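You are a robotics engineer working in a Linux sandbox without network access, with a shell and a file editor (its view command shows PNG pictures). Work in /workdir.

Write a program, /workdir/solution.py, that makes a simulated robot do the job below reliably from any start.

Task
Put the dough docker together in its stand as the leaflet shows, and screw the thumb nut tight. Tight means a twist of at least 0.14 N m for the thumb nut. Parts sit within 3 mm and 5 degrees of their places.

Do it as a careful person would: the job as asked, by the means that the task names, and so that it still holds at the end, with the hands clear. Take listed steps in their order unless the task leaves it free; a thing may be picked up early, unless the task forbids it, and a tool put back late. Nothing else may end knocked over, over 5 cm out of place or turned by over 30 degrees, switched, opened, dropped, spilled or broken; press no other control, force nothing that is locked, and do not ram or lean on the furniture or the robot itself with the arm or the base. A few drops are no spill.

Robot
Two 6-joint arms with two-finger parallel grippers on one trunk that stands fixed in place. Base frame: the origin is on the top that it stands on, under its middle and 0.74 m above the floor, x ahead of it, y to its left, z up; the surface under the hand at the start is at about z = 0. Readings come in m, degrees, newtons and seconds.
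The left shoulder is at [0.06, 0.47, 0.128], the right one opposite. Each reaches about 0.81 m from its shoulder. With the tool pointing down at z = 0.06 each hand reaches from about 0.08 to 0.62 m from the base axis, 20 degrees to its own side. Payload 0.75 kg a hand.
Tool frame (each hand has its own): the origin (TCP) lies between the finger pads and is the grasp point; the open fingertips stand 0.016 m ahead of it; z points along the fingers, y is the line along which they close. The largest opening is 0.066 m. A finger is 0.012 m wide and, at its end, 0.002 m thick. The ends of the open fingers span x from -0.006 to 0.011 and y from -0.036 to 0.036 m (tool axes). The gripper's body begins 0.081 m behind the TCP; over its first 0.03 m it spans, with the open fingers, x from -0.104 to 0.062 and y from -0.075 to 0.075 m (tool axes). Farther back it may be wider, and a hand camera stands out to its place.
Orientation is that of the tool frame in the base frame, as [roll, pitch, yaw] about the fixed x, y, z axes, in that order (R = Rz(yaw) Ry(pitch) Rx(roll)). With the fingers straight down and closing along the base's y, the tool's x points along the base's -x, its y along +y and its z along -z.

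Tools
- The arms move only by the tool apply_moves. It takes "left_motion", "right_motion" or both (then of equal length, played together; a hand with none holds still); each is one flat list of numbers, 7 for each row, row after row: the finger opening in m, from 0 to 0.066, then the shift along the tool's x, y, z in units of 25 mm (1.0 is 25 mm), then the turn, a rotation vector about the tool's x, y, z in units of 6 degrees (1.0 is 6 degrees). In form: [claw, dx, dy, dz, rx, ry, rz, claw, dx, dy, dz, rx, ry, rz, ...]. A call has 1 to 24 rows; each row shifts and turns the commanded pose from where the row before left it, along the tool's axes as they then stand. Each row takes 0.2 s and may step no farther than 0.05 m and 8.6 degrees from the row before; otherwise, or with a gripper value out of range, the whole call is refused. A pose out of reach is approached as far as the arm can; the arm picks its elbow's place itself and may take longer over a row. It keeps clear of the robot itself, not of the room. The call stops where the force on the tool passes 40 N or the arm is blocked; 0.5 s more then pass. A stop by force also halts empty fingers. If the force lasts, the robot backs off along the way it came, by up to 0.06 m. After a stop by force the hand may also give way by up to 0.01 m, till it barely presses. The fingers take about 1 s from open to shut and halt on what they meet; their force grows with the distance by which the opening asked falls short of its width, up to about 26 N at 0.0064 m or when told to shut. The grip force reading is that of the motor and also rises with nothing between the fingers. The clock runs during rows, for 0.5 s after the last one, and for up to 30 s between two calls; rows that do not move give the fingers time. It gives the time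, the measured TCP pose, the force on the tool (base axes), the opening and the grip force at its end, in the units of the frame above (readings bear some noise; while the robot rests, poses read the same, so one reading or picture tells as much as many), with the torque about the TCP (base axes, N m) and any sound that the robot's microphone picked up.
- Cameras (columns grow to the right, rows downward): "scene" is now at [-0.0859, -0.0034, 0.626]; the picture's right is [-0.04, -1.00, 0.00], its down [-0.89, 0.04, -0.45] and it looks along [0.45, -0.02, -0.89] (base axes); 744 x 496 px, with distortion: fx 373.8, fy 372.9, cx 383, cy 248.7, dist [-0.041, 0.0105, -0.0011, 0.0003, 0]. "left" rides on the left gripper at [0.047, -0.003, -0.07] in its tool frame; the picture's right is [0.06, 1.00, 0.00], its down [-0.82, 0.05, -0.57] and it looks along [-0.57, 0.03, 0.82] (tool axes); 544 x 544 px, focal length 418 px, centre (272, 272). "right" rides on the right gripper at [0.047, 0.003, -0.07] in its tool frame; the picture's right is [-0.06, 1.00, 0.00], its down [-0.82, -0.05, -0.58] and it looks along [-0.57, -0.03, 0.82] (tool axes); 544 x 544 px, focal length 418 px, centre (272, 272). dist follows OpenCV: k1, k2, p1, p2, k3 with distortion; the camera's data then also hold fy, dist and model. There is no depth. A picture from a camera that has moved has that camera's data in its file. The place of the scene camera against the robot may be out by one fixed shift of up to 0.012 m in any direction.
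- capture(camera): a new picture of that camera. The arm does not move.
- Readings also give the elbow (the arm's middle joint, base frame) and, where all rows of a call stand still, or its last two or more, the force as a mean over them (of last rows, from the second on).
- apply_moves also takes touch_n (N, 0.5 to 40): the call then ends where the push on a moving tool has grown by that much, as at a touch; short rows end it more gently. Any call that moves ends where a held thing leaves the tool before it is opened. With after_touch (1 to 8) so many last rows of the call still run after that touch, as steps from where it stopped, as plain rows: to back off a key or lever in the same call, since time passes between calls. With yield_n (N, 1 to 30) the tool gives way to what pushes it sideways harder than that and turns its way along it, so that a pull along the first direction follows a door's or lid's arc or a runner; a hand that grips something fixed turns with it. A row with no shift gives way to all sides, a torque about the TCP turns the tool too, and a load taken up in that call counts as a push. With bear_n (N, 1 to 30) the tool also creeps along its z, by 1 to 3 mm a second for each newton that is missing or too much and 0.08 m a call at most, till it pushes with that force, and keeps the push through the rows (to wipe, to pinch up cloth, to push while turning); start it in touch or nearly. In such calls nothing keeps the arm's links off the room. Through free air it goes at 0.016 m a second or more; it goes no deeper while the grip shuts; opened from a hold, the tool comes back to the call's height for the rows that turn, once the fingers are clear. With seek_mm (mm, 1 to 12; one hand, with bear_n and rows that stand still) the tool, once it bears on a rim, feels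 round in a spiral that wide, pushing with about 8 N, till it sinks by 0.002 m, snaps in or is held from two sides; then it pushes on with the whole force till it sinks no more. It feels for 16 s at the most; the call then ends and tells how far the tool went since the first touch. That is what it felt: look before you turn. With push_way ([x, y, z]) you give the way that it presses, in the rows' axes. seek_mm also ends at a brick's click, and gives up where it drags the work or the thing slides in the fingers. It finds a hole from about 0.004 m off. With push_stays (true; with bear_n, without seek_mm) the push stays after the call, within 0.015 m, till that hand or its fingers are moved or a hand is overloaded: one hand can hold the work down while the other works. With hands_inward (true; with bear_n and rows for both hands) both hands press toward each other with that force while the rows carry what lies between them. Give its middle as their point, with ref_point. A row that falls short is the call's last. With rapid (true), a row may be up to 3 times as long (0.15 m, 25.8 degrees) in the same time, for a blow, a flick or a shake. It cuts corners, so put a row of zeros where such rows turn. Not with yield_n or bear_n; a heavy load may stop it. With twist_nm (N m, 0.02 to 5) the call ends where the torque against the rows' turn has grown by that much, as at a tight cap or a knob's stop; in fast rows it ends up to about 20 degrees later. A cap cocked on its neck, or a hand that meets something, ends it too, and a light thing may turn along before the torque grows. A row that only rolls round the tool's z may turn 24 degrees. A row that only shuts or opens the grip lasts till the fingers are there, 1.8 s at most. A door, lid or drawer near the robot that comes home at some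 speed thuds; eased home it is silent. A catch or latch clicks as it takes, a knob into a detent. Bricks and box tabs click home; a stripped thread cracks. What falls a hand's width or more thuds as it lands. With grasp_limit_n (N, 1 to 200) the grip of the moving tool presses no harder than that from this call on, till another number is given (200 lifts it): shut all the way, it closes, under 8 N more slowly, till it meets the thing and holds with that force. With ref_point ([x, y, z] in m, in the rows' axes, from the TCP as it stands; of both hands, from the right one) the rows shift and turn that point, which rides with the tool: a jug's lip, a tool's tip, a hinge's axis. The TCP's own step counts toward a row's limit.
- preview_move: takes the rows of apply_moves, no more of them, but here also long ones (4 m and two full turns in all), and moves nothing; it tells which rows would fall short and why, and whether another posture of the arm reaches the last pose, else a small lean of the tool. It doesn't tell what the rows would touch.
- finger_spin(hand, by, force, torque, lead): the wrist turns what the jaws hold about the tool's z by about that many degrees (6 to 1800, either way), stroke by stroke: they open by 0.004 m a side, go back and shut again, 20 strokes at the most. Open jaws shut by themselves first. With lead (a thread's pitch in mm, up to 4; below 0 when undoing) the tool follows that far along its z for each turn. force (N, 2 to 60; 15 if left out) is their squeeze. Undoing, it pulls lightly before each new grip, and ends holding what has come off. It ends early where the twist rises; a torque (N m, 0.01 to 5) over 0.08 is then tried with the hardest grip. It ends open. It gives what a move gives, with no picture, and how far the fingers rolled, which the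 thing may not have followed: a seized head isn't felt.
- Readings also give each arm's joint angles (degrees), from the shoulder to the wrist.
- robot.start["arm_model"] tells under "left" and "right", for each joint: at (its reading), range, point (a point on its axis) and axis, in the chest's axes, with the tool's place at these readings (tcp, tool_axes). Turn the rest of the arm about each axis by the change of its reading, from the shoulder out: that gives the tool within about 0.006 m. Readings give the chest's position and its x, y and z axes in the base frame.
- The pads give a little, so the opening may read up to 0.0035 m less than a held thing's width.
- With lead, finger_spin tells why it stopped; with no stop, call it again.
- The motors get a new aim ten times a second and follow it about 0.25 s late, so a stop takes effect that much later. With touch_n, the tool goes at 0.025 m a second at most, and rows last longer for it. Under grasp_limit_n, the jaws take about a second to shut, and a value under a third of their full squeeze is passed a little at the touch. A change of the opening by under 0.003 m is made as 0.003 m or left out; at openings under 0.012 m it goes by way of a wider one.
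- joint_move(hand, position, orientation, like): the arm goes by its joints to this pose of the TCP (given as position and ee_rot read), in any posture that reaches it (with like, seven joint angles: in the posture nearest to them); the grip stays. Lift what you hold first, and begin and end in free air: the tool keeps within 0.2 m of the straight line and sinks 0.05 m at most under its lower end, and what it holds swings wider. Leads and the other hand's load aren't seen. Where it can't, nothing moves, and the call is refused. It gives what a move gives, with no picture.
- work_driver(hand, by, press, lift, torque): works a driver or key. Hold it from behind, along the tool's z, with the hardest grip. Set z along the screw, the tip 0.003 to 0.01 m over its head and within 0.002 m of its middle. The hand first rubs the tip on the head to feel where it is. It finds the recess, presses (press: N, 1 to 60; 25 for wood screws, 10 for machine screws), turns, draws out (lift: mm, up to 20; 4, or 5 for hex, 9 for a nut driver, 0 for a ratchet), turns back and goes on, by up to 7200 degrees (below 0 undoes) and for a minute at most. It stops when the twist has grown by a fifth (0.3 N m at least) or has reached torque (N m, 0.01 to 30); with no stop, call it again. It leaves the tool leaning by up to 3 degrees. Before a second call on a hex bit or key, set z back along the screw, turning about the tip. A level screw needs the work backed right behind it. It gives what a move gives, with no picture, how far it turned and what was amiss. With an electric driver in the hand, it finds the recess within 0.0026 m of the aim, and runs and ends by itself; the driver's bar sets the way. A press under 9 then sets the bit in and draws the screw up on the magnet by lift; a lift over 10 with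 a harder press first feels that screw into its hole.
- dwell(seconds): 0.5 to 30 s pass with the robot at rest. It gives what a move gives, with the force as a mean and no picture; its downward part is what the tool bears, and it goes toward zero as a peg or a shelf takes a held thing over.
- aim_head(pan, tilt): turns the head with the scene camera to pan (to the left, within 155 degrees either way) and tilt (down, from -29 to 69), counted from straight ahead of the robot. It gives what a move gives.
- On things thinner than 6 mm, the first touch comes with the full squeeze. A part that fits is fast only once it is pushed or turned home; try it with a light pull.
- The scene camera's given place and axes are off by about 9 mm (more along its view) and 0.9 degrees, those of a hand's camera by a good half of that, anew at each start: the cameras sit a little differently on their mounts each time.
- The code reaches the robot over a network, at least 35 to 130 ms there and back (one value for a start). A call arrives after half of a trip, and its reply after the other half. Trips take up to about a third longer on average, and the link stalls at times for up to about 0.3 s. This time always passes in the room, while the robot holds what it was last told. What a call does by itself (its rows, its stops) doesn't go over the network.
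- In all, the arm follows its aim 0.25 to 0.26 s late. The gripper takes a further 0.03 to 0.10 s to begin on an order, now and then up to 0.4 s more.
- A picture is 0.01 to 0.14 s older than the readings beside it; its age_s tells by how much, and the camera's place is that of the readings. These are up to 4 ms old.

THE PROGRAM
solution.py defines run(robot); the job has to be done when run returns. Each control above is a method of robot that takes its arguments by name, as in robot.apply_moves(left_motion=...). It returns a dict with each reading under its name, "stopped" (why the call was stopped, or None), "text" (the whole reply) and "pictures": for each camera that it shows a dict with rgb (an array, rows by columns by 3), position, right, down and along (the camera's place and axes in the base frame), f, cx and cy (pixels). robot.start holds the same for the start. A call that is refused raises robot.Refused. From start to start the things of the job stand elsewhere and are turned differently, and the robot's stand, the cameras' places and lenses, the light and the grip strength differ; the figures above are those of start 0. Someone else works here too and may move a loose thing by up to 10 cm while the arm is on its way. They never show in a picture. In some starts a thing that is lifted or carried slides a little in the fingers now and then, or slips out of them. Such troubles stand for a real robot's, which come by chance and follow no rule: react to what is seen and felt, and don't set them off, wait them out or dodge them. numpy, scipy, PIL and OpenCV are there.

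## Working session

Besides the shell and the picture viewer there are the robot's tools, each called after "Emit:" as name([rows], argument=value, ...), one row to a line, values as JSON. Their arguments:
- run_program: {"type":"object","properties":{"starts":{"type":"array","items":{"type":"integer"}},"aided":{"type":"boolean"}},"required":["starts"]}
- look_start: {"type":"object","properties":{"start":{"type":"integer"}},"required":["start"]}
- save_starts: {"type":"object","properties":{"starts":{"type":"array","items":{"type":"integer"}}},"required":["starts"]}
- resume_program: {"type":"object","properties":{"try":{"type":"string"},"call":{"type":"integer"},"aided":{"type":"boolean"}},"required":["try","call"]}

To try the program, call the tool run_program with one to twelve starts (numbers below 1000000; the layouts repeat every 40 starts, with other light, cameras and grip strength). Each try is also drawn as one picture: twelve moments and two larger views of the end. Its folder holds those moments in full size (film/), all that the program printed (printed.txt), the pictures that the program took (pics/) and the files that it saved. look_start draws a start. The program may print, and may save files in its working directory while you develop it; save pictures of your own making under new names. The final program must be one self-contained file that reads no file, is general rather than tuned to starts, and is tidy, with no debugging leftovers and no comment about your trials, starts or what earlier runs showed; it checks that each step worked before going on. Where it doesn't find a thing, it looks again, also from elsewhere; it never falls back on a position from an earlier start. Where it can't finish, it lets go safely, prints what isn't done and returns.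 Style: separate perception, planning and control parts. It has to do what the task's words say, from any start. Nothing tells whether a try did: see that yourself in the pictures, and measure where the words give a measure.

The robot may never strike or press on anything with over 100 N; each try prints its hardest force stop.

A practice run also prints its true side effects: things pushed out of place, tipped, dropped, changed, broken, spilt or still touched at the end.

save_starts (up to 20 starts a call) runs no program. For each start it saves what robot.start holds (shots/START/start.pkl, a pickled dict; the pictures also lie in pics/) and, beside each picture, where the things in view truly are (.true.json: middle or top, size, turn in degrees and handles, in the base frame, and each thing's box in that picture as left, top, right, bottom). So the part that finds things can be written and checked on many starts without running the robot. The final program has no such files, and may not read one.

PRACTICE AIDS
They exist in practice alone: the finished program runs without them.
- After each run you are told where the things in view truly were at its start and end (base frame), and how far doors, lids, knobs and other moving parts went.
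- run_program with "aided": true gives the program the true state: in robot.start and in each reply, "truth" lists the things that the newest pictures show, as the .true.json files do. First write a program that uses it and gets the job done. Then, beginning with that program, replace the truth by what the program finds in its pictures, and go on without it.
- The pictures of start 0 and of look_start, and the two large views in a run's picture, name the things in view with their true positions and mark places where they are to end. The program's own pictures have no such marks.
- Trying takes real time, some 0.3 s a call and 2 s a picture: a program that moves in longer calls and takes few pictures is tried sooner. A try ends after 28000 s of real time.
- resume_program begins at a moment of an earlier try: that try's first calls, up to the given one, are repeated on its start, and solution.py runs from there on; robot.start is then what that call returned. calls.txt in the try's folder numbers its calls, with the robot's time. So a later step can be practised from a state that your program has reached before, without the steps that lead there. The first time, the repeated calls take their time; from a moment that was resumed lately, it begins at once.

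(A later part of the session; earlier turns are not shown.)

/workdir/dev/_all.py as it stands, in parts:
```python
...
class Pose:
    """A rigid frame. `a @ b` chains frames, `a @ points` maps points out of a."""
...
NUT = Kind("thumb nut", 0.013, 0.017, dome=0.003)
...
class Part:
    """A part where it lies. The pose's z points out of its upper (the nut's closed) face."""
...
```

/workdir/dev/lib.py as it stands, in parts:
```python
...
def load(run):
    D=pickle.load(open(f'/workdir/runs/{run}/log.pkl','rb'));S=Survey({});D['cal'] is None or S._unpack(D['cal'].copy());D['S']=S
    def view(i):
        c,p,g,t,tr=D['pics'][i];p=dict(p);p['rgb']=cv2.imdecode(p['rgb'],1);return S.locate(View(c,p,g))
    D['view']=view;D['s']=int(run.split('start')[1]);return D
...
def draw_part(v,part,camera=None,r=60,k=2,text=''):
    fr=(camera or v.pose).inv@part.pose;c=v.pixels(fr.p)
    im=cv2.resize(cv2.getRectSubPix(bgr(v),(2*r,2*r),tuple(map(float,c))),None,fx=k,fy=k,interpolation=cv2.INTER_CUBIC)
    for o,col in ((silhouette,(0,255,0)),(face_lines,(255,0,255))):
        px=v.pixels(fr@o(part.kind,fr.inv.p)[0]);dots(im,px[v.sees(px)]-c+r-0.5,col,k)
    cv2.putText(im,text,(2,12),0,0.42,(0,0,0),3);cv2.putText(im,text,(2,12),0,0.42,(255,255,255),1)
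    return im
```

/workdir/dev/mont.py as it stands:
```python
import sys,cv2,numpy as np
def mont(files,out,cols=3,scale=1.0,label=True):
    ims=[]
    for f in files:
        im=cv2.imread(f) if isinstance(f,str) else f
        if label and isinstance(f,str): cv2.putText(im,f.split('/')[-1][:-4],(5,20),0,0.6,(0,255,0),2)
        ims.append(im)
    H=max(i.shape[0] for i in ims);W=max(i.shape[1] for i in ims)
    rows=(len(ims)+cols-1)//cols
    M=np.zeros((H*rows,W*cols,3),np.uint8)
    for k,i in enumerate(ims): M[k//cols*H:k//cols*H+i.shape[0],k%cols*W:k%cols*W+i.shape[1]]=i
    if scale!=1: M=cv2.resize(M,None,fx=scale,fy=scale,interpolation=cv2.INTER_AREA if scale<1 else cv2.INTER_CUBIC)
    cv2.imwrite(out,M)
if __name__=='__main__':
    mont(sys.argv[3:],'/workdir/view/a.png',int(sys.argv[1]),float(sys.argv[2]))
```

Emit:
run_program(starts=[215,229,234,200,207,210,211,213,224,225,226,230], aided=true)

```text
start 215: the program ran to its end; ended at 913 s after 1033 calls; force stops 0; side effects: none; picture: runs/023_start215/film.png
truly, at the start (base frame, m): end bush middle [0.043, -0.297, 0.013], turned -99.0 degrees; pin wheel middle [0.029, 0.193, 0.014], turned -90.0 degrees; spacer ring middle [0.181, -0.243, 0.013], turned -171.0 degrees; pin wheel middle [0.08, 0.276, 0.014], turned 162.0 degrees; spacer ring middle [-0.034, -0.311, 0.01], turned 94.0 degrees; pin wheel middle [0.117, 0.193, 0.014], turned -90.0 degrees; spacer ring middle [-0.007, -0.254, 0.013], turned 130.0 degrees; pin wheel middle [-0.024, 0.277, 0.012], turned -122.0 degrees; spacer ring middle [0.004, -0.173, 0.013], turned -157.0 degrees; pin wheel middle [0.231, 0.174, 0.014], turned 166.0 degrees; end bush middle [0.185, -0.317, 0.012], turned 8.0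 degrees; thumb nut middle [0.234, -0.279, 0.017], turned -71.0 degrees; docker handle middle [0.167, -0.024, 0.084], turned -90.0 degrees; yellow parts board middle [0.107, -0.24, 0.004], turned -90.0 degrees; dough docker leaflet middle [0.384, 0.055, 0.133], turned -91.0 degrees; docker stand middle [0.167, -0.01, 0.045], turned -90.0 degrees
truly, at the end (base frame, m): end bush middle [0.043, -0.297, 0.013], turned -99.0 degrees; pin wheel middle [0.167, 0.06, 0.106], turned -30.0 degrees; pin wheel middle [0.166, 0.06, 0.084], turned 29.0 degrees; spacer ring middle [-0.034, -0.311, 0.01], turned 94.0 degrees; pin wheel middle [0.167, 0.06, 0.063], turned -2.0 degrees; pin wheel middle [-0.024, 0.277, 0.012], turned -122.0 degrees; pin wheel middle [0.167, 0.06, 0.041], turned 91.0 degrees; end bush middle [0.167, 0.061, 0.03], turned -130.0 degrees; thumb nut middle [0.234, -0.279, 0.017], turned -71.0 degrees; dough docker leaflet middle [0.385, 0.055, 0.133], turned -91.0 degrees; blue wheel board middle [0.117, 0.24, 0.004], turned -90.0 degrees; yellow parts board middle [0.107, -0.24, 0.004], turned -90.0 degrees; napkin middle [0.312, -0.521, 0.016], its own corners [[0.353, -0.553, 0.001], [0.301, -0.612, 0.016], [0.208, -0.491, 0.001], [0.41, -0.395, 0.001]], 34% lying open; docker handle middle [0.167, -0.024, 0.084], turned -90.0 degrees; docker stand middle [0.167, -0.01, 0.045], turned -90.0 degrees
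Setback: the fingers missed the pin wheel.
Setback: the pin wheel does not sit well in the fingers.
While withdrawing: the left arm was stopped: stopped in row 1 (left hand): the held thing left the tool; the commanded pose is now the measured one.
Setback: the left arm was stopped: stopped in row 15 (left hand): the held thing left the tool; the commanded pose is now the measured one.
Setback: the left arm was stopped: stopped in row 4 (left hand): the held thing left the tool; the commanded pose is now the measured one.
Setback: neither hand can take the spacer ring.
Setback: neither hand can take the spacer ring.
Setback: neither hand can take the spacer ring.
Setback: neither hand can take the spacer ring.
Setback: neither hand can take the spacer ring.
Setback: neither hand can take the spacer ring.
Setback: neither hand can take the spacer ring.
Setback: neither hand can take the spacer ring.
Setback: neither hand can take the spacer ring.
Setback: neither hand can take the spacer ring.
Setback: neither hand can take the spacer ring.
Setback: neither hand can take the spacer ring.
Not finished: the spacer ring could not be put on. Still to be fitted: spacer ring, pin wheel, end bush, thumb nut.

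start 229: the program ran to its end; ended at 1031 s after 815 calls; force stops 0; side effects: none; picture: runs/023_start229/film.png
truly, at the start (base frame, m): end bush middle [0.186, -0.167, 0.013], turned 129.0 degrees; pin wheel middle [0.115, 0.149, 0.014], turned 142.0 degrees; spacer ring middle [0.219, -0.274, 0.013], turned -137.0 degrees; pin wheel middle [0.072, 0.287, 0.014], turned -90.0 degrees; spacer ring middle [-0.026, -0.314, 0.01], turned 131.0 degrees; pin wheel middle [0.004, 0.269, 0.014], turned 0.0 degrees; spacer ring middle [0.006, -0.241, 0.013], turned -40.0 degrees; pin wheel middle [0.148, 0.295, 0.014], turned 110.0 degrees; spacer ring middle [0.149, -0.241, 0.013], turned 13.0 degrees; pin wheel middle [0.218, 0.2, 0.014], turned -122.0 degrees; end bush middle [0.107, -0.326, 0.01], turned 109.0 degrees; thumb nut middle [0.083, -0.218, 0.017], turned 65.0 degrees; docker handle middle [0.167, -0.025, 0.084], turned -90.0 degrees; dough docker leaflet middle [0.389, 0.01, 0.133], turned -88.0 degrees; docker stand middle [0.167, -0.01, 0.045], turned -90.0 degrees; blue wheel board middle [0.117, 0.24, 0.004], turned -90.0 degrees
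truly, at the end (base frame, m): end bush middle [0.167, 0.06, 0.03], turned 96.0 degrees; pin wheel middle [0.167, 0.059, 0.084], turned -120.0 degrees; pin wheel middle [0.167, 0.06, 0.106], turned 28.0 degrees; pin wheel middle [0.167, 0.06, 0.128], turned 119.0 degrees; pin wheel middle [0.167, 0.06, 0.063], turned -90.0 degrees; pin wheel middle [0.167, 0.06, 0.041], turned 149.0 degrees; end bush middle [0.167, 0.06, 0.139], turned -50.0 degrees; thumb nut middle [0.167, 0.06, 0.154], turned -15.0 degrees; yellow parts board middle [0.11, -0.246, 0.004], turned -83.0 degrees; blue wheel board middle [0.117, 0.24, 0.004], turned -90.0 degrees; napkin middle [0.312, -0.521, 0.016], its own corners [[0.352, -0.553, 0.001], [0.3, -0.612, 0.016], [0.208, -0.491, 0.001], [0.41, -0.395, 0.001]], 34% lying open; docker handle middle [0.167, -0.025, 0.084], turned -90.0 degrees; dough docker leaflet middle [0.389, 0.01, 0.133], turned -88.0 degrees; docker stand middle [0.167, -0.01, 0.045], turned -90.0 degrees
Setback: the spacer ring is no longer where it was.
The docker is put together; the nut was tightened with 0.20 N m.

start 234: the program ran to its end; ended at 961 s after 946 calls; force stops 0; side effects: none; picture: runs/023_start234/film.png
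truly, at the start (base frame, m): end bush middle [0.047, -0.22, 0.013], turned 138.0 degrees; pin wheel middle [-0.017, 0.237, 0.014], turned 7.0 degrees; spacer ring middle [0.17, -0.197, 0.013], turned 90.0 degrees; pin wheel middle [0.072, 0.287, 0.014], turned -90.0 degrees; spacer ring middle [0.174, -0.305, 0.013], turned 82.0 degrees; pin wheel middle [0.12, 0.146, 0.014], turned 89.0 degrees; spacer ring middle [0.097, -0.171, 0.013], turned 104.0 degrees; pin wheel middle [0.162, 0.287, 0.014], turned -90.0 degrees; spacer ring middle [0.229, -0.175, 0.013], turned -138.0 degrees; pin wheel middle [0.205, 0.193, 0.014], turned -90.0 degrees; end bush middle [-0.036, -0.302, 0.01], turned -162.0 degrees; thumb nut middle [0.075, -0.281, 0.017], turned -172.0 degrees; docker handle middle [0.167, -0.024, 0.084], turned -90.0 degrees; dough docker leaflet middle [0.388, -0.004, 0.133], turned -86.0 degrees; docker stand middle [0.167, -0.01, 0.045], turned -90.0 degrees; blue wheel board middle [0.117, 0.24, 0.004], turned -90.0 degrees
truly, at the end (base frame, m): end bush middle [0.167, 0.06, 0.03], turned 117.0 degrees; pin wheel middle [0.167, 0.06, 0.128], turned 150.0 degrees; pin wheel middle [0.167, 0.06, 0.106], turned 0.0 degrees; pin wheel middle [0.167, 0.06, 0.084], turned 150.0 degrees; pin wheel middle [0.167, 0.06, 0.063], turned -71.0 degrees; pin wheel middle [0.167, 0.06, 0.041], turned 175.0 degrees; end bush middle [-0.036, -0.302, 0.01], turned -161.0 degrees; thumb nut middle [0.075, -0.28, 0.017], turned -172.0 degrees; blue wheel board middle [0.117, 0.24, 0.004], turned -90.0 degrees; yellow parts board middle [0.107, -0.239, 0.004], turned -90.0 degrees; napkin middle [0.312, -0.521, 0.016], its own corners [[0.353, -0.553, 0.001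], [0.301, -0.612, 0.016], [0.208, -0.491, 0.001], [0.41, -0.395, 0.001]], 34% lying open; docker handle middle [0.167, -0.025, 0.084], turned -90.0 degrees; dough docker leaflet middle [0.388, -0.004, 0.133], turned -86.0 degrees; docker stand middle [0.167, -0.01, 0.045], turned -90.0 degrees
Setback: the spacer ring is no longer where it was.
Setback: neither hand can take the end bush.
Setback: neither hand can take the end bush.
Setback: neither hand can take the end bush.
Setback: neither hand can take the end bush.
Setback: neither hand can take the end bush.
Setback: neither hand can take the end bush.
Setback: neither hand can take the end bush.
Setback: neither hand can take the end bush.
Setback: neither hand can take the end bush.
Setback: neither hand can take the end bush.
Setback: neither hand can take the end bush.
Setback: neither hand can take the end bush.
Not finished: the end bush could not be put on. Still to be fitted: end bush, thumb nut.

start 200: the program ran to its end; ended at 1163 s after 945 calls; force stops 0; side effects: none; picture: runs/023_start200/film.png
truly, at the start (base frame, m): end bush middle [0.09, -0.158, 0.009], turned 36.0 degrees; pin wheel middle [-0.022, 0.212, 0.013], turned 72.0 degrees; spacer ring middle [0.133, -0.214, 0.013], turned -12.0 degrees; pin wheel middle [-0.008, 0.302, 0.014], turned 21.0 degrees; spacer ring middle [0.054, -0.313, 0.013], turned -81.0 degrees; pin wheel middle [0.069, 0.164, 0.014], turned 89.0 degrees; spacer ring middle [0.199, -0.312, 0.013], turned 81.0 degrees; pin wheel middle [0.162, 0.287, 0.014], turned -90.0 degrees; spacer ring middle [-0.021, -0.308, 0.01], turned -62.0 degrees; pin wheel middle [0.203, 0.159, 0.014], turned -170.0 degrees; end bush middle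 [0.073, -0.22, 0.013], turned 73.0 degrees; thumb nut middle [0.008, -0.171, 0.017], turned -114.0 degrees; dough docker leaflet middle [0.389, 0.037, 0.133], turned -87.0 degrees; docker handle middle [0.167, -0.024, 0.084], turned -90.0 degrees; docker stand middle [0.167, -0.01, 0.045], turned -90.0 degrees; yellow parts board middle [0.12, -0.243, 0.004], turned -91.0 degrees
truly, at the end (base frame, m): end bush middle [0.167, 0.06, 0.03], turned 30.0 degrees; pin wheel middle [0.166, 0.06, 0.106], turned -152.0 degrees; pin wheel middle [0.167, 0.06, 0.128], turned 178.0 degrees; pin wheel middle [0.167, 0.06, 0.084], turned 149.0 degrees; pin wheel middle [0.167, 0.06, 0.063], turned 92.0 degrees; pin wheel middle [0.166, 0.06, 0.041], turned -24.0 degrees; end bush middle [0.166, 0.06, 0.139], turned -12.0 degrees; thumb nut middle [0.158, -0.23, 0.017], turned 106.0 degrees; yellow parts board middle [0.122, -0.242, 0.004], turned -92.0 degrees; blue wheel board middle [0.117, 0.24, 0.004], turned -90.0 degrees; napkin middle [0.312, -0.521, 0.016], its own corners [[0.353, -0.553, 0.001], [0.301, -0.612, 0.016], [0.208, -0.491, 0.001], [0.41, -0.395, 0.001]], 34% lying open; dough docker leaflet middle [0.389, 0.037, 0.133], turned -87.0 degrees; docker handle middle [0.167, -0.024, 0.084], turned -90.0 degrees; docker stand middle [0.167, -0.01, 0.045], turned -90.0 degrees
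Setback: the fingers missed the pin wheel.
Setback: the thumb nut does not sit well in the fingers.
Setback: the thumb nut is no longer where it was.
Setback: the thumb nut is no longer where it was.
Setback: the thumb nut is no longer where it was.
Setback: the thumb nut is no longer where it was.
Setback: the thumb nut does not sit well in the fingers.
While withdrawing: there is no place to lay the thumb nut down.
Setback: the thumb nut is no longer where it was.
Setback: the thumb nut is no longer where it was.
Setback: the thumb nut is no longer where it was.
Setback: the thumb nut is no longer where it was.
Setback: the thumb nut is no longer where it was.
Not finished: the thumb nut could not be put on. Still to be fitted: thumb nut.

start 207: the program ran to its end; ended at 1034 s after 764 calls; force stops 0; side effects: none; picture: runs/023_start207/film.png
truly, at the start (base frame, m): end bush middle [0.028, -0.21, 0.013], turned 37.0 degrees; pin wheel middle [-0.027, 0.253, 0.011], turned 135.0 degrees; spacer ring middle [0.147, -0.301, 0.013], turned -32.0 degrees; pin wheel middle [0.072, 0.287, 0.014], turned -90.0 degrees; spacer ring middle [0.176, -0.235, 0.013], turned 117.0 degrees; pin wheel middle [0.077, 0.157, 0.014], turned -126.0 degrees; spacer ring middle [0.227, -0.218, 0.013], turned 106.0 degrees; pin wheel middle [0.149, 0.269, 0.014], turned 87.0 degrees; spacer ring middle [0.125, -0.237, 0.013], turned 83.0 degrees; pin wheel middle [0.216, 0.137, 0.011], turned -4.0 degrees; end bush middle [-0.013, -0.317, 0.012], turned 32.0 degrees; thumb nut middle [0.229, -0.158, 0.014], turned -94.0 degrees; dough docker leaflet middle [0.388, 0.08, 0.133], turned -94.0 degrees; docker handle middle [0.167, -0.024, 0.084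], turned -90.0 degrees; docker stand middle [0.167, -0.01, 0.045], turned -90.0 degrees; blue wheel board middle [0.117, 0.24, 0.004], turned -90.0 degrees
truly, at the end (base frame, m): end bush middle [0.167, 0.06, 0.03], turned 5.0 degrees; pin wheel middle [0.167, 0.06, 0.128], turned -60.0 degrees; pin wheel middle [0.167, 0.059, 0.106], turned 0.0 degrees; pin wheel middle [0.167, 0.06, 0.084], turned -61.0 degrees; pin wheel middle [0.167, 0.06, 0.063], turned -124.0 degrees; pin wheel middle [0.167, 0.06, 0.041], turned 20.0 degrees; end bush middle [0.167, 0.06, 0.139], turned -96.0 degrees; thumb nut middle [0.167, 0.06, 0.154], turned -62.0 degrees; dough docker leaflet middle [0.388, 0.08, 0.133], turned -94.0 degrees; blue wheel board middle [0.117, 0.24, 0.004], turned -90.0 degrees; napkin middle [0.312, -0.521, 0.016], its own corners [[0.353, -0.553, 0.001], [0.301, -0.612, 0.016], [0.208, -0.491, 0.001], [0.41, -0.395, 0.001]], 34% lying open; yellow parts board middle [0.106, -0.239, 0.004], turned -90.0 degrees; docker handle middle [0.167, -0.025, 0.084], turned -90.0 degrees; docker stand middle [0.167, -0.01, 0.045], turned -90.0 degrees
The docker is put together; the nut was tightened with 0.19 N m.

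start 210: the program ran to its end; ended at 1033 s after 821 calls; force stops 0; side effects: none; picture: runs/023_start210/film.png
truly, at the start (base frame, m): end bush middle [0.235, -0.251, 0.013], turned 72.0 degrees; pin wheel middle [0.029, 0.193, 0.014], turned -90.0 degrees; spacer ring middle [0.004, -0.319, 0.01], turned 44.0 degrees; pin wheel middle [0.072, 0.287, 0.014], turned -90.0 degrees; spacer ring middle [0.248, -0.184, 0.01], turned -123.0 degrees; pin wheel middle [0.128, 0.161, 0.014], turned -155.0 degrees; spacer ring middle [0.122, -0.278, 0.013], turned -116.0 degrees; pin wheel middle [-0.003, 0.279, 0.014], turned 157.0 degrees; spacer ring middle [0.25, -0.308, 0.005], turned -12.0 degrees; pin wheel middle [0.205, 0.193, 0.014], turned -90.0 degrees; end bush middle [0.006, -0.242, 0.013], turned -97.0 degrees; thumb nut middle [0.182, -0.319, 0.017], turned 109.0 degrees; dough docker leaflet middle [0.39, 0.051, 0.133], turned -92.0 degrees; docker handle middle [0.167, -0.025, 0.084], turned -90.0 degrees; docker stand middle [0.167, -0.01, 0.045], turned -90.0 degrees; yellow parts board middle [0.103, -0.245, 0.004], turned -94.0 degrees
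truly, at the end (base frame, m): end bush middle [0.167, 0.059, 0.03], turned -143.0 degrees; pin wheel middle [0.167, 0.059, 0.106], turned 64.0 degrees; pin wheel middle [0.167, 0.059, 0.084], turned 29.0 degrees; pin wheel middle [0.167, 0.059, 0.063], turned -60.0 degrees; pin wheel middle [0.167, 0.059, 0.128], turned -58.0 degrees; pin wheel middle [0.167, 0.06, 0.041], turned -150.0 degrees; end bush middle [0.167, 0.059, 0.139], turned -153.0 degrees; thumb nut middle [0.167, 0.059, 0.154], turned -39.0 degrees; blue wheel board middle [0.117, 0.24, 0.004], turned -90.0 degrees; dough docker leaflet middle [0.39, 0.051, 0.133], turned -92.0 degrees; napkin middle [0.312, -0.521, 0.016], its own corners [[0.352, -0.553, 0.001], [0.3, -0.612, 0.016], [0.208, -0.491, 0.001], [0.41, -0.395, 0.001]], 34% lying open; yellow parts board middle [0.103, -0.245, 0.004], turned -94.0 degrees; docker handle middle [0.167, -0.025, 0.084], turned -90.0 degrees; docker stand middle [0.167, -0.01, 0.045], turned -90.0 degrees
The docker is put together; the nut was tightened with 0.20 N m.

start 211: the program ran to its end; ended at 1154 s after 845 calls; force stops 0; side effects: none; picture: runs/023_start211/film.png
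truly, at the start (base frame, m): end bush middle [0.105, -0.188, 0.013], turned 55.0 degrees; pin wheel middle [-0.022, 0.197, 0.013], turned -113.0 degrees; spacer ring middle [0.247, -0.298, 0.01], turned 21.0 degrees; pin wheel middle [0.072, 0.287, 0.014], turned -90.0 degrees; spacer ring middle [0.002, -0.32, 0.01], turned 0.0 degrees; pin wheel middle [0.095, 0.183, 0.014], turned -25.0 degrees; spacer ring middle [0.159, -0.175, 0.013], turned 163.0 degrees; pin wheel middle [0.162, 0.287, 0.014], turned -90.0 degrees; spacer ring middle [0.143, -0.326, 0.01], turned -5.0 degrees; pin wheel middle [0.217, 0.21, 0.014], turned -17.0 degrees; end bush middle [0.156, -0.27, 0.013], turned -19.0 degrees; thumb nut middle [-0.036, -0.195, 0.014], turned 97.0 degrees; dough docker leaflet middle [0.375, 0.05, 0.133], turned -91.0 degrees; docker handle middle [0.167, -0.024, 0.084], turned -90.0 degrees; docker stand middle [0.167, -0.01, 0.045], turned -90.0 degrees; blue wheel board middle [0.117, 0.24, 0.004], turned -90.0 degrees
truly, at the end (base frame, m): end bush middle [0.167, 0.06, 0.139], turned 21.0 degrees; pin wheel middle [0.167, 0.06, 0.128], turned 29.0 degrees; pin wheel middle [0.167, 0.059, 0.106], turned -4.0 degrees; pin wheel middle [0.167, 0.059, 0.084], turned 30.0 degrees; pin wheel middle [0.167, 0.06, 0.063], turned 90.0 degrees; pin wheel middle [0.167, 0.059, 0.041], turned -89.0 degrees; end bush middle [0.167, 0.059, 0.03], turned -146.0 degrees; thumb nut middle [0.167, 0.059, 0.154], turned 4.0 degrees; dough docker leaflet middle [0.375, 0.05, 0.133], turned -91.0 degrees; blue wheel board middle [0.117, 0.24, 0.004], turned -90.0 degrees; napkin middle [0.312, -0.521, 0.016], its own corners [[0.353, -0.553, 0.001], [0.301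, -0.612, 0.016], [0.208, -0.491, 0.001], [0.41, -0.395, 0.001]], 34% lying open; yellow parts board middle [0.107, -0.24, 0.004], turned -90.0 degrees; docker handle middle [0.167, -0.025, 0.084], turned -90.0 degrees; docker stand middle [0.167, -0.01, 0.045], turned -90.0 degrees
The docker is put together; the nut was tightened with 0.23 N m.

start 213: the program ran to its end; ended at 1020 s after 776 calls; force stops 0; side effects: none; picture: runs/023_start213/film.png
truly, at the start (base frame, m): end bush middle [0.212, -0.224, 0.013], turned 60.0 degrees; pin wheel middle [-0.002, 0.243, 0.014], turned -58.0 degrees; spacer ring middle [0.07, -0.176, 0.013], turned 108.0 degrees; pin wheel middle [0.078, 0.297, 0.014], turned -93.0 degrees; spacer ring middle [0.051, -0.271, 0.013], turned 103.0 degrees; pin wheel middle [0.118, 0.201, 0.014], turned -93.0 degrees; spacer ring middle [0.238, -0.175, 0.011], turned 84.0 degrees; pin wheel middle [0.151, 0.28, 0.014], turned 56.0 degrees; spacer ring middle [0.102, -0.279, 0.013], turned -118.0 degrees; pin wheel middle [0.204, 0.155, 0.014], turned -93.0 degrees; end bush middle [-0.011, -0.165, 0.01], turned -2.0 degrees; thumb nut middle [0.255, -0.283, 0.013], turned 87.0 degrees; dough docker leaflet middle [0.395, 0.048, 0.133], turned -95.0 degrees; docker handle middle [0.167, -0.025, 0.084], turned -90.0 degrees; docker stand middle [0.167, -0.01, 0.045], turned -90.0 degrees; blue wheel board middle [0.12, 0.248, 0.004], turned -93.0 degrees
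truly, at the end (base frame, m): end bush middle [0.168, 0.06, 0.03], turned 38.0 degrees; pin wheel middle [0.167, 0.06, 0.128], turned 91.0 degrees; pin wheel middle [0.167, 0.06, 0.106], turned 32.0 degrees; pin wheel middle [0.167, 0.06, 0.084], turned 2.0 degrees; pin wheel middle [0.167, 0.06, 0.063], turned -150.0 degrees; pin wheel middle [0.167, 0.06, 0.041], turned -31.0 degrees; end bush middle [0.167, 0.06, 0.139], turned -117.0 degrees; thumb nut middle [0.167, 0.06, 0.154], turned -96.0 degrees; blue wheel board middle [0.12, 0.248, 0.004], turned -93.0 degrees; dough docker leaflet middle [0.395, 0.048, 0.133], turned -95.0 degrees; napkin middle [0.312, -0.521, 0.016], its own corners [[0.352, -0.553, 0.001], [0.3, -0.612, 0.016], [0.208, -0.491, 0.001], [0.41, -0.395, 0.001]], 34% lying open; yellow parts board middle [0.1, -0.246, 0.004], turned -88.0 degrees; docker handle middle [0.167, -0.025, 0.084], turned -90.0 degrees; docker stand middle [0.167, -0.01, 0.045], turned -90.0 degrees
The docker is put together; the nut was tightened with 0.21 N m.

start 224: the program ran to its end; ended at 967 s after 776 calls; force stops 0; side effects: none; picture: runs/023_start224/film.png
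truly, at the start (base frame, m): end bush middle [0.122, -0.208, 0.013], turned 0.0 degrees; pin wheel middle [0.079, 0.143, 0.014], turned -90.0 degrees; spacer ring middle [0.267, -0.353, 0.013], turned -114.0 degrees; pin wheel middle [0.105, 0.254, 0.014], turned -112.0 degrees; spacer ring middle [0.219, -0.228, 0.013], turned 170.0 degrees; pin wheel middle [0.167, 0.143, 0.014], turned -90.0 degrees; spacer ring middle [0.057, -0.27, 0.013], turned 156.0 degrees; pin wheel middle [0.212, 0.237, 0.014], turned -90.0 degrees; spacer ring middle [0.062, -0.229, 0.013], turned 104.0 degrees; pin wheel middle [0.243, 0.108, 0.014], turned 152.0 degrees; end bush middle [0.272, -0.229, 0.013], turned -99.0 degrees; thumb nut middle [0.119, -0.364, 0.013], turned 90.0 degrees; dough docker leaflet middle [0.435, 0.005, 0.133], turned -91.0 degrees; docker handle middle [0.217, -0.074, 0.084], turned -90.0 degrees; docker stand middle [0.217, -0.06, 0.045], turned -90.0 degrees; blue wheel board middle [0.167, 0.19, 0.004], turned -90.0 degrees
truly, at the end (base frame, m): end bush middle [0.218, 0.01, 0.139], turned -91.0 degrees; pin wheel middle [0.218, 0.009, 0.128], turned 57.0 degrees; pin wheel middle [0.218, 0.009, 0.106], turned -3.0 degrees; pin wheel middle [0.218, 0.01, 0.084], turned 50.0 degrees; pin wheel middle [0.218, 0.01, 0.063], turned 150.0 degrees; pin wheel middle [0.217, 0.01, 0.041], turned 173.0 degrees; end bush middle [0.217, 0.01, 0.03], turned -43.0 degrees; thumb nut middle [0.217, 0.01, 0.154], turned -58.0 degrees; yellow parts board middle [0.173, -0.282, 0.004], turned -91.0 degrees; docker handle middle [0.217, -0.075, 0.084], turned -90.0 degrees; blue wheel board middle [0.167, 0.189, 0.004], turned -90.0 degrees; docker stand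 middle [0.217, -0.06, 0.045], turned -90.0 degrees; napkin middle [0.362, -0.571, 0.016], its own corners [[0.403, -0.603, 0.001], [0.351, -0.662, 0.016], [0.258, -0.541, 0.001], [0.46, -0.445, 0.001]], 34% lying open; dough docker leaflet middle [0.435, 0.005, 0.133], turned -91.0 degrees
Setback: the pin wheel does not sit well in the fingers.
The docker is put together; the nut was tightened with 0.20 N m.

start 225: the program ran to its end; ended at 1137 s after 907 calls; force stops 0; side effects: none; picture: runs/023_start225/film.png
truly, at the start (base frame, m): end bush middle [0.021, -0.199, 0.013], turned 135.0 degrees; pin wheel middle [0.008, 0.22, 0.014], turned -141.0 degrees; spacer ring middle [0.158, -0.257, 0.013], turned -107.0 degrees; pin wheel middle [0.074, 0.292, 0.014], turned -93.0 degrees; spacer ring middle [-0.034, -0.265, 0.01], turned -20.0 degrees; pin wheel middle [0.094, 0.203, 0.014], turned 86.0 degrees; spacer ring middle [0.197, -0.229, 0.013], turned 74.0 degrees; pin wheel middle [0.164, 0.287, 0.014], turned -93.0 degrees; spacer ring middle [0.033, -0.293, 0.013], turned -144.0 degrees; pin wheel middle [0.207, 0.148, 0.014], turned 163.0 degrees; end bush middle [0.103, -0.176, 0.012], turned -93.0 degrees; thumb nut middle [0.208, -0.183, 0.017], turned 32.0 degrees; dough docker leaflet middle [0.389, 0.087, 0.133], turned -86.0 degrees; docker handle middle [0.167, -0.024, 0.084], turned -90.0 degrees; docker stand middle [0.167, -0.01, 0.045], turned -90.0 degrees; blue wheel board middle [0.116, 0.243, 0.004], turned -93.0 degrees
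truly, at the end (base frame, m): end bush middle [0.168, 0.06, 0.139], turned 86.0 degrees; pin wheel middle [0.168, 0.06, 0.128], turned -2.0 degrees; pin wheel middle [0.167, 0.061, 0.106], turned -4.0 degrees; pin wheel middle [0.168, 0.061, 0.084], turned 150.0 degrees; pin wheel middle [0.168, 0.06, 0.063], turned -50.0 degrees; pin wheel middle [0.168, 0.061, 0.041], turned 179.0 degrees; end bush middle [0.168, 0.061, 0.03], turned -122.0 degrees; thumb nut middle [0.167, 0.06, 0.154], turned 178.0 degrees; dough docker leaflet middle [0.389, 0.087, 0.133], turned -86.0 degrees; blue wheel board middle [0.117, 0.242, 0.004], turned -93.0 degrees; yellow parts board middle [0.106, -0.251, 0.004], turned -91.0 degrees; napkin middle [0.312, -0.521, 0.016], its own corners [[0.353, -0.553, 0.001], [0.301, -0.612, 0.016], [0.208, -0.491, 0.001], [0.41, -0.395, 0.001]], 34% lying open; docker handle middle [0.167, -0.024, 0.084], turned -90.0 degrees; docker stand middle [0.167, -0.01, 0.045], turned -90.0 degrees
Setback: the left arm was stopped: stopped in row 9 (left hand): the held thing left the tool; the commanded pose is now the measured one.
Setback: there is no pin wheel where one seemed to lie.
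Setback: the pin wheel does not sit well in the fingers.
Setback: the right arm was stopped: stopped in row 5 (right hand): the held thing left the tool; the commanded pose is now the measured one.
The docker is put together; the nut was tightened with 0.21 N m.

start 226: the program ran to its end; ended at 1509 s after 1261 calls; force stops 0; side effects: none; picture: runs/023_start226/film.png
truly, at the start (base frame, m): end bush middle [0.215, -0.301, 0.01], turned -30.0 degrees; pin wheel middle [-0.014, 0.301, 0.014], turned 37.0 degrees; spacer ring middle [-0.016, -0.301, 0.01], turned 163.0 degrees; pin wheel middle [0.065, 0.288, 0.014], turned -90.0 degrees; spacer ring middle [0.162, -0.253, 0.013], turned -51.0 degrees; pin wheel middle [0.03, 0.186, 0.014], turned 33.0 degrees; spacer ring middle [0.116, -0.313, 0.01], turned 56.0 degrees; pin wheel middle [0.155, 0.288, 0.014], turned -90.0 degrees; spacer ring middle [-0.032, -0.179, 0.01], turned -90.0 degrees; pin wheel middle [0.176, 0.152, 0.014], turned -87.0 degrees; end bush middle [0.196, -0.166, 0.013], turned -68.0 degrees; thumb nut middle [0.247, -0.156, 0.014], turned -3.0 degrees; docker handle middle [0.167, -0.025, 0.084], turned -90.0 degrees; yellow parts board middle [0.115, -0.232, 0.004], turned -81.0 degrees; docker stand middle [0.167, -0.01, 0.045], turned -90.0 degrees; dough docker leaflet middle [0.393, 0.097, 0.133], turned -95.0 degrees
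truly, at the end (base frame, m): end bush middle [0.167, 0.06, 0.03], turned 158.0 degrees; pin wheel middle [0.167, 0.06, 0.128], turned 173.0 degrees; pin wheel middle [0.167, 0.06, 0.084], turned -2.0 degrees; pin wheel middle [0.167, 0.06, 0.106], turned 173.0 degrees; pin wheel middle [0.167, 0.06, 0.063], turned 50.0 degrees; pin wheel middle [0.167, 0.061, 0.041], turned -4.0 degrees; end bush middle [0.167, 0.06, 0.138], turned -29.0 degrees; thumb nut middle [0.163, 0.051, 0.158], turned -31.0 degrees; dough docker leaflet middle [0.393, 0.097, 0.133], turned -95.0 degrees; yellow parts board middle [0.122, -0.235, 0.004], turned -80.0 degrees; blue wheel board middle [0.11, 0.241, 0.004], turned -90.0 degrees; napkin middle [0.312, -0.521, 0.016], its own corners [[0.352, -0.553, 0.001], [0.3, -0.612, 0.016], [0.208, -0.491, 0.001], [0.41, -0.395, 0.001]], 34% lying open; docker handle middle [0.167, -0.024, 0.084], turned -90.0 degrees; docker stand middle [0.167, -0.01, 0.045], turned -90.0 degrees
Setback: the spacer ring is no longer where it was.
Setback: the thumb nut does not go on the axle.
Setback: there is no thumb nut where one seemed to lie.
Setback: there is no thumb nut where one seemed to lie.
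Setback: neither hand can take the thumb nut.
Setback: neither hand can take the thumb nut.
Setback: neither hand can take the thumb nut.
Setback: neither hand can take the thumb nut.
Setback: neither hand can take the thumb nut.
Setback: there is no thumb nut where one seemed to lie.
Setback: there is no thumb nut where one seemed to lie.
Setback: neither hand can take the thumb nut.
Not finished: the thumb nut could not be put on. Still to be fitted: thumb nut.

start 230: the program ran to its end; ended at 1020 s after 825 calls; force stops 0; side effects: none; picture: runs/023_start230/film.png
truly, at the start (base frame, m): end bush middle [0.181, -0.274, 0.013], turned -171.0 degrees; pin wheel middle [0.019, 0.212, 0.014], turned -8.0 degrees; spacer ring middle [0.229, -0.303, 0.01], turned -24.0 degrees; pin wheel middle [0.121, 0.288, 0.014], turned 165.0 degrees; spacer ring middle [0.091, -0.166, 0.013], turned -76.0 degrees; pin wheel middle [0.106, 0.207, 0.014], turned 145.0 degrees; spacer ring middle [0.005, -0.319, 0.01], turned 75.0 degrees; pin wheel middle [-0.001, 0.294, 0.014], turned 44.0 degrees; spacer ring middle [0.232, -0.156, 0.013], turned -53.0 degrees; pin wheel middle [0.212, 0.194, 0.014], turned -91.0 degrees; end bush middle [0.003, -0.219, 0.013], turned 37.0 degrees; thumb nut middle [0.166, -0.22, 0.017], turned 169.0 degrees; dough docker leaflet middle [0.394, 0.079, 0.133], turned -85.0 degrees; docker handle middle [0.167, -0.025, 0.084], turned -90.0 degrees; docker stand middle [0.167, -0.01, 0.045], turned -90.0 degrees; yellow parts board middle [0.104, -0.231, 0.004], turned -86.0 degrees
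truly, at the end (base frame, m): end bush middle [0.167, 0.059, 0.03], turned 98.0 degrees; pin wheel middle [0.167, 0.059, 0.106], turned -179.0 degrees; pin wheel middle [0.167, 0.059, 0.063], turned -61.0 degrees; pin wheel middle [0.167, 0.059, 0.084], turned -117.0 degrees; pin wheel middle [0.167, 0.06, 0.128], turned 179.0 degrees; pin wheel middle [0.167, 0.059, 0.041], turned -152.0 degrees; end bush middle [0.167, 0.06, 0.139], turned -5.0 degrees; thumb nut middle [0.167, 0.06, 0.154], turned 62.0 degrees; dough docker leaflet middle [0.394, 0.079, 0.133], turned -85.0 degrees; blue wheel board middle [0.123, 0.24, 0.004], turned -90.0 degrees; yellow parts board middle [0.113, -0.234, 0.004], turned -84.0 degrees; napkin middle [0.312, -0.521, 0.016], its own corners [[0.352, -0.553, 0.001], [0.3, -0.612, 0.016], [0.208, -0.491, 0.001], [0.41, -0.395, 0.001]], 34% lying open; docker handle middle [0.167, -0.025, 0.084], turned -90.0 degrees; docker stand middle [0.167, -0.01, 0.045], turned -90.0 degrees
Setback: the end bush is no longer where it was.
The docker is put together; the nut was tightened with 0.20 N m.
```

```bash
cd /workdir/dev
grep -n "===== 11" -A14 ../runs/023_start200/say.txt | grep -v settle | cut -c1-170 | head -70; echo; grep -n "===== 11" -A40 ../runs/023_start226/say.txt | grep -v settle | cut -c1-170 | head -75
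```

```text
310:860 #128 ===== 11 thumb nut [   2.  -165.5   14. ] s0.08 loose 1
311-870 #130 inspect right [  10.9 -173.9   14.8] off [ 8.9 -8.4  0.8] tilt 66 s0.53 2
312-878 #130   grasp True 42.0 [  68.   -3.  142.   62.   52. -127.]
313-879 #131   again [-0.6  1.3  1.5] s0.55
315-883 #131   gap 25.9 expect p[ 5.8  0.4 14.3] lean 24.2 roll -0.1 s0.00
316-887 #132   held p[ 5.9 -0.2 14.9] lean 25.0 roll 0.2 s0.33 gap 25.3
317-887 #132 SETBACK the thumb nut does not sit well in the fingers
318-892 #132 lay down [ 140.9 -245.2   17.5] tilt 0
322:901 #133 ===== 11 thumb nut [ 143. -239.   14.] s0.15 loose 1
323-911 #135 inspect right [ 144.6 -244.4   11.8] off [ 1.6 -5.4 -2.2] tilt 89 s0.61 2
324-916 #135   grasp False 36.0 [ 71.  -7. 133.   0.  59.  13.]
325-918 #136   again [2.2 1.6 2.4] s0.46
329-923 #136   gap 25.3 expect p[ 3.2  0.4 15.4] lean 93.3 roll 0.3 s0.00
330-926 #137   held p[ 3.5  0.9 14. ] lean 90.7 roll -0.6 s0.48 gap 25.0
331-929 #137 lay down [ 140.9 -245.2   24.2] tilt 45
333:938 #138 ===== 11 thumb nut [ 158. -233.   14.] s0.17 loose 1
334-948 #140 inspect right [ 159.3 -234.3   16.9] off [ 1.3 -1.3  2.9] tilt 171 s0.62 2
335-953 #140   grasp False 36.0 [  61.  -11.  137.   11.   52. -162.]
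336-954 #141   again [0.  0.7 0.5] s0.38
337-954 #141 SETBACK the thumb nut is no longer where it was
338:961 #142 ===== 11 thumb nut [ 158. -233.   14.] s0.17 loose 1
339-971 #144 inspect right [ 159.  -236.8   11.9] off [ 1.  -3.8 -2.1] tilt 43 s0.46 2
340-982 #144   grasp False 36.0 [ 64.  -8. 134.   6.  55.  35.]
341-983 #145   again [3.6 2.  2.1] s0.28
342-983 #145 SETBACK the thumb nut is no longer where it was
343:986 #146 ===== 11 thumb nut [ 158. -233.   14.] s0.17 loose 1
344-996 #148 inspect right [ 159.5 -234.6   17.6] off [ 1.5 -1.6  3.6] tilt 172 s0.73 2
345-1002 #148   grasp False 36.0 [  66.   -9.  134.    5.   56. -162.]
346-1003 #149   again [-0.1  0.5  0.2] s0.42
347-1003 #149 SETBACK the thumb nut is no longer where it was
348:1009 #150 ===== 11 thumb nut [ 158. -233.   14.] s0.17 loose 1
349-1020 #152 inspect right [ 159.7 -234.7   16.9] off [ 1.7 -1.7  2.9] tilt 170 s0.59 2
350-1023 #152   grasp False 36.0 [  68.   -9.  134.    3.   55. -109.]
351-1024 #153   again [-0.3  0.3 -0.4] s0.31
352-1024 #153 SETBACK the thumb nut is no longer where it was
353:1029 #154 ===== 11 thumb nut [ 158. -233.   14.] s0.17 loose 1
354-1040 #156 inspect right [ 158.8 -234.    16.8] off [ 0.8 -1.   2.8] tilt 174 s0.71 2
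355-1045 #156   grasp False 36.0 [ 71.  -6. 131.  -1.  59. -48.]
356-1046 #157   again [ 0.   0.1 -1.4] s0.44
359-1051 #157   gap 25.6 expect p[ 4.  -0.4 12.6] lean -167.6 roll -0.5 s0.00
360-1054 #158   held p[ 3.8 -0.3 12.9] lean -166.8 roll -1.2 s0.41 gap 25.0
361-1054 #158 SETBACK the thumb nut does not sit well in the fingers
362-1054 #158 SETBACK in recovery there is no place to lay the thumb nut down
363:1058 #159 ===== 11 thumb nut [ 156.5 -231.5   14. ] s0.17 loose 1
364-1069 #161 inspect right [ 157.9 -233.4   17. ] off [ 1.4 -1.9  3. ] tilt 170 s0.61 2
365-1072 #161   grasp False 36.0 [  67.  -10.  135.    4.   53. -101.]
366-1074 #162   again [ 0.1  0.1 -0. ] s0.32
367-1074 #162 SETBACK the thumb nut is no longer where it was
368:1078 #163 ===== 11 thumb nut [ 156.5 -231.5   14. ] s0.17 loose 1
369-1088 #165 inspect right [ 157.7 -233.1   17.4] off [ 1.2 -1.6  3.4] tilt 174 s0.70 2
370-1093 #165   grasp False 36.0 [  65.  -10.  136.    7.   53. -141.]
371-1094 #166   again [ 0.1  0.2 -0.1] s0.41
372-1094 #166 SETBACK the thumb nut is no longer where it was
373:1099 #167 ===== 11 thumb nut [ 156.5 -231.5   14. ] s0.17 loose 1
374-1110 #169 inspect right [ 157.8 -233.3   16.7] off [ 1.3 -1.8  2.7] tilt 172 s0.60 2
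375-1114 #169   grasp False 36.0 [  68.   -7.  133.    4.   57. -128.]
376-1115 #170   again [-0.1  0.1  0.2] s0.36
377-1115 #170 SETBACK the thumb nut is no longer where it was
378:1121 #171 ===== 11 thumb nut [ 156.5 -231.5   14. ] s0.17 loose 1
379-1131 #173 inspect right [ 158.3 -235.4   12.9] off [ 1.8 -3.9 -1.1] tilt 40 s0.46 2
380-1134 #173   grasp True 42.0 [ 57. -11. 138.  18.  51. -68.]
381-1135 #174   again [-0.8  0.3 -1.3] s0.31
382-1135 #174 SETBACK the thumb nut is no longer where it was
383:1139 #175 ===== 11 thumb nut [ 156.5 -231.5   14. ] s0.17 loose 1
384-1149 #177 inspect right [ 158.  -233.4   16.9] off [ 1.5 -1.9  2.9] tilt 169 s0.57 2
385-1158 #177   grasp False 36.0 [ 36.  16. 121.  38.  83.  30.]
386-1159 #178   again [-1.3 -0.3  0.1] s0.33
387-1159 #178 SETBACK the thumb nut is no longer where it was
388-1159 #178 GAVE UP the thumb nut could not be put on
389-1163 #178 END cpu 114

285:826 #133 ===== 11 thumb nut [ 254.  -150.5   14. ] s0.24 loose 1
286-834 #135 inspect right [ 256.8 -152.7   15.1] off [ 2.8 -2.2  1.1] tilt 41 s0.62 2
287-838 #135   grasp True 42.0 [  59.   11.  110.    0.   63. -127.]
288-839 #136   again [1.3 0.6 2.3] s0.81
290-843 #136   gap 25.5 expect p[ 3.8 -0.8 12.1] lean 40.9 roll -0.1 s0.00
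291-846 #137   held p[ 3.2 -0.  12. ] lean 38.9 roll -0.1 s0.67 gap 24.9
292-855 #137 at axle [ 71.   8.  97.  28.  46. 134.] [array([ 5., 26., 50.]), array([  6., -30.,  51.])]
293-856 #138   held p[ 3.2  0.  11.7] lean 38.4 roll -0.3 s0.65 gap 24.9
294-856 #138   tip [0.2 1.6 0. ] 49.6
296-860 #138   hover [-0.1 -0.6 -2.7]
297-861 #138   down [ 0.1 -0.3 -2.7] [-3.9, -6.1, 4.3]
298-862 #138   down [-0.2 -0.3 -2.6] [-3.1, -7.3, 4.8]
299-863 #139   held p[ 3.  -0.  11.7] lean 36.9 roll -0.6 s0.79 gap 24.9
300-863 #139   on [0.2 0.1 2.6]
301-865 #139 at axle [ 71.   9.  95.  27.  49. 136.] [array([ 6., 26., 49.]), array([  4., -31.,  48.])]
302-866 #140   held p[ 3.1  0.  11.5] lean 36.5 roll -0.9 s0.74 gap 24.9
303-866 #140   tip [0.4 1.2 0. ] 48.2
305-869 #140   hover [ 0.5 -0.2 -6.5]
306-870 #140   down [ 1.1 -0.8 -4.8] [1.6, 3.8, 0.8]
307-871 #140   down [-0.6 -0.1 -2.9] [-2.1, -7.1, 3.1]
308-872 #141   held p[ 3.2  0.1 11.2] lean 36.0 roll -1.6 s0.71 gap 24.9
309-872 #141   on [0.8 0.2 3.1]
310-875 #141 at axle [ 71.   9.  94.  27.  51. 137.] [array([ 7., 27., 48.]), array([  4., -30.,  48.])]
311-876 #142   held p[ 3.2  0.1 11.3] lean 35.5 roll -1.0 s0.72 gap 24.9
312-876 #142   tip [0.5 0.7 0. ] 48.5
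313-878 #142   hover [-1.4  0.1 -3.1]
314-879 #142   down [-0.5 -0.6 -3. ] [1.7, -2.0, 8.1]
315-880 #142   down [-1.4 -0.5 -3.1] [-2.8, -8.7, 4.0]
316-881 #143   held p[ 3.2  0.  11.1] lean 35.7 roll -1.9 s0.68 gap 24.9
317-881 #143   on [1.5 0.5 3.2]
318-884 #143 at axle [ 71.   9.  93.  26.  51. 138.] [array([ 7., 27., 48.]), array([  4., -30.,  48.])]
319-884 #144   held p[ 3.1  0.1 11.4] lean 35.3 roll -1.3 s0.66 gap 24.9
320-884 #144   tip [0.4 0.7 0. ] 52.7
322-888 #144   hover [-0.1 -0.1 -4.6]
323-889 #144   down [-0.8  0.2 -2.9] [-0.3, -2.8, 6.5]
324-890 #144   down [-0.3  0.1 -2.8] [-0.7, -4.8, 6.6]
325-891 #145   held p[ 2.9 -0.  11.4] lean 34.8 roll -1.1 s0.75 gap 24.9
--
335:924 #149 ===== 11 thumb nut [ 210.5 -156.5   14. ] s0.12 loose 1
336-936 #151 inspect right [ 211.5 -163.    13.7] off [ 1.  -6.5 -0.3] tilt 37 s0.59 2
337-938 #151   grasp True 42.0 [ 59.   7. 115.   9.  63. -97.]
338-939 #152   again [-0.4  1.2 -0.7] s0.61
345-947 #152   gap 25.2 expect p[ 3.4  0.2 14.9] lean 30.1 roll -1.0 s0.00
346-950 #153   held p[ 3.1 -0.2 14.3] lean 30.9 roll -0.9 s0.63 gap 24.6
347-959 #153 at axle [ 73.  10.  90.  17.  55. 149.] [array([13., 19., 53.]), array([18.,  5., 57.])]
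348-960 #154   held p[ 3.2 -0.2 13.9] lean 30.9 roll -0.2 s0.56 gap 24.6
349-960 #154   tip [0.8 0.7 0. ] 51.9
352-964 #154   hover [ 0.2  0.4 -5.6]
353-965 #154   down [ 0.5 -0.5 -5. ] [0.8, 1.9, 0.0]
354-966 #154   down [ 0.8 -0.7 -2.6] [-3.1, -9.4, 3.2]
355-967 #154   down [ 0.6 -1.1 -2.4] [-2.3, -5.7, 7.3]
356-968 #155   held p[ 3.2 -0.2 14. ] lean 31.6 roll 0.1 s0.57 gap 24.6
357-968 #155   on [-0.2  1.3  2.4]
358-970 #155 at axle [ 75.  10.  90.  16.  53. 151.] [array([ 7., 28., 50.]), array([17.,  9., 56.])]
359-971 #156   held p[ 2.3 -0.4 16.3] lean 33.6 roll -0.2 s0.65 gap 24.6
360-971 #156   tip [1. 1. 0.] 29.7
362-975 #156   hover [ 1.2  0.  -6. ]
363-975 #156   down [-0.3 -1.  -5.4] [1.7, 2.3, 0.3]
364-976 #156   down [-0.3 -0.6 -0.5] [-2.8, -5.6, 3.1]
365-977 #156   down [-0.7 -0.1  3.6] [-2.3, -6.9, 4.2]
366-978 #156   down [-0.8 -0.5  3.6] [-1.8, -5.7, 6.0]
367-979 #157   held p[ 2.2 -0.3 16.8] lean 34.4 roll 0.3 s0.63 gap 24.6
368-979 #157   on [ 0.8  0.9 -3.9]
369-984 #158 stack [ 1.5 -4.3  0.2] s0.40 sight 23
370-986 #159 stack [ 1.3 -4.2  2.7] s0.52 sight 11
371-990 #160 stack [ 0.8 -5.4 -0.5] s0.36 sight 23
372-994 #161 fixture moved yellow [-0.0014 -0.0031  0.0014] 159 137
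373-994 #161 COUNT []
374:994 #162 ===== 11 thumb nut [  -5.5 -179.    14. ] s0.03 loose 1
375-1004 #164 inspect right [   1.1 -170.1   11.6] off [ 6.6  8.9 -2.4] tilt 84 s0.28 0
376-1004 #164 SETBACK there is no thumb nut where one seemed to lie
377-1009 #165 SEARCH thumb nut
378:1049 #174 ===== 11 thumb nut [ 237.5 -131.    14. ] s0.06 loose 0
379-1060 #176 inspect right [ 224.8 -129.8   12.5] off [-12.7   1.2  -1.5] tilt 63 s0.30 0
380-1060 #176 SETBACK there is no thumb nut where one seemed to lie
```

```bash
cd /workdir/dev; cat > t32.py <<'E'
from lib import *
ims=[]
for run,pics in (('023_start200',(130,131,132,135,136,137,140,141,153,158)),('023_start226',(135,136,137,138,139,145,153,157,158,159))):
    D=load(run)
    for r in D['rec']:
        if r['pic'] in pics and r['tag'] in('inspect','again','held','stack'):
            p=Part(NUT,Pose(*r['pose']))
            for i in ((r['pic']-1,r['pic']) if r['tag']=='inspect' else (r['pic'],)):
                v=D['view'](i);tr=[(t['centre'],t['tilt']) for t in D['pics'][i][4] or [] if 'nut' in t['name']]
                ims.append(draw_part(v,p,v.mount if r['tag']=='held' else None,r=90,k=1.4,text='%s %d %s s%.2f'%(run[-3:],i,r['tag'],r['support'])))
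mont(ims,'/workdir/view/a.png',6,1)
E
python3 t32.py
```

```text
(no output)
```

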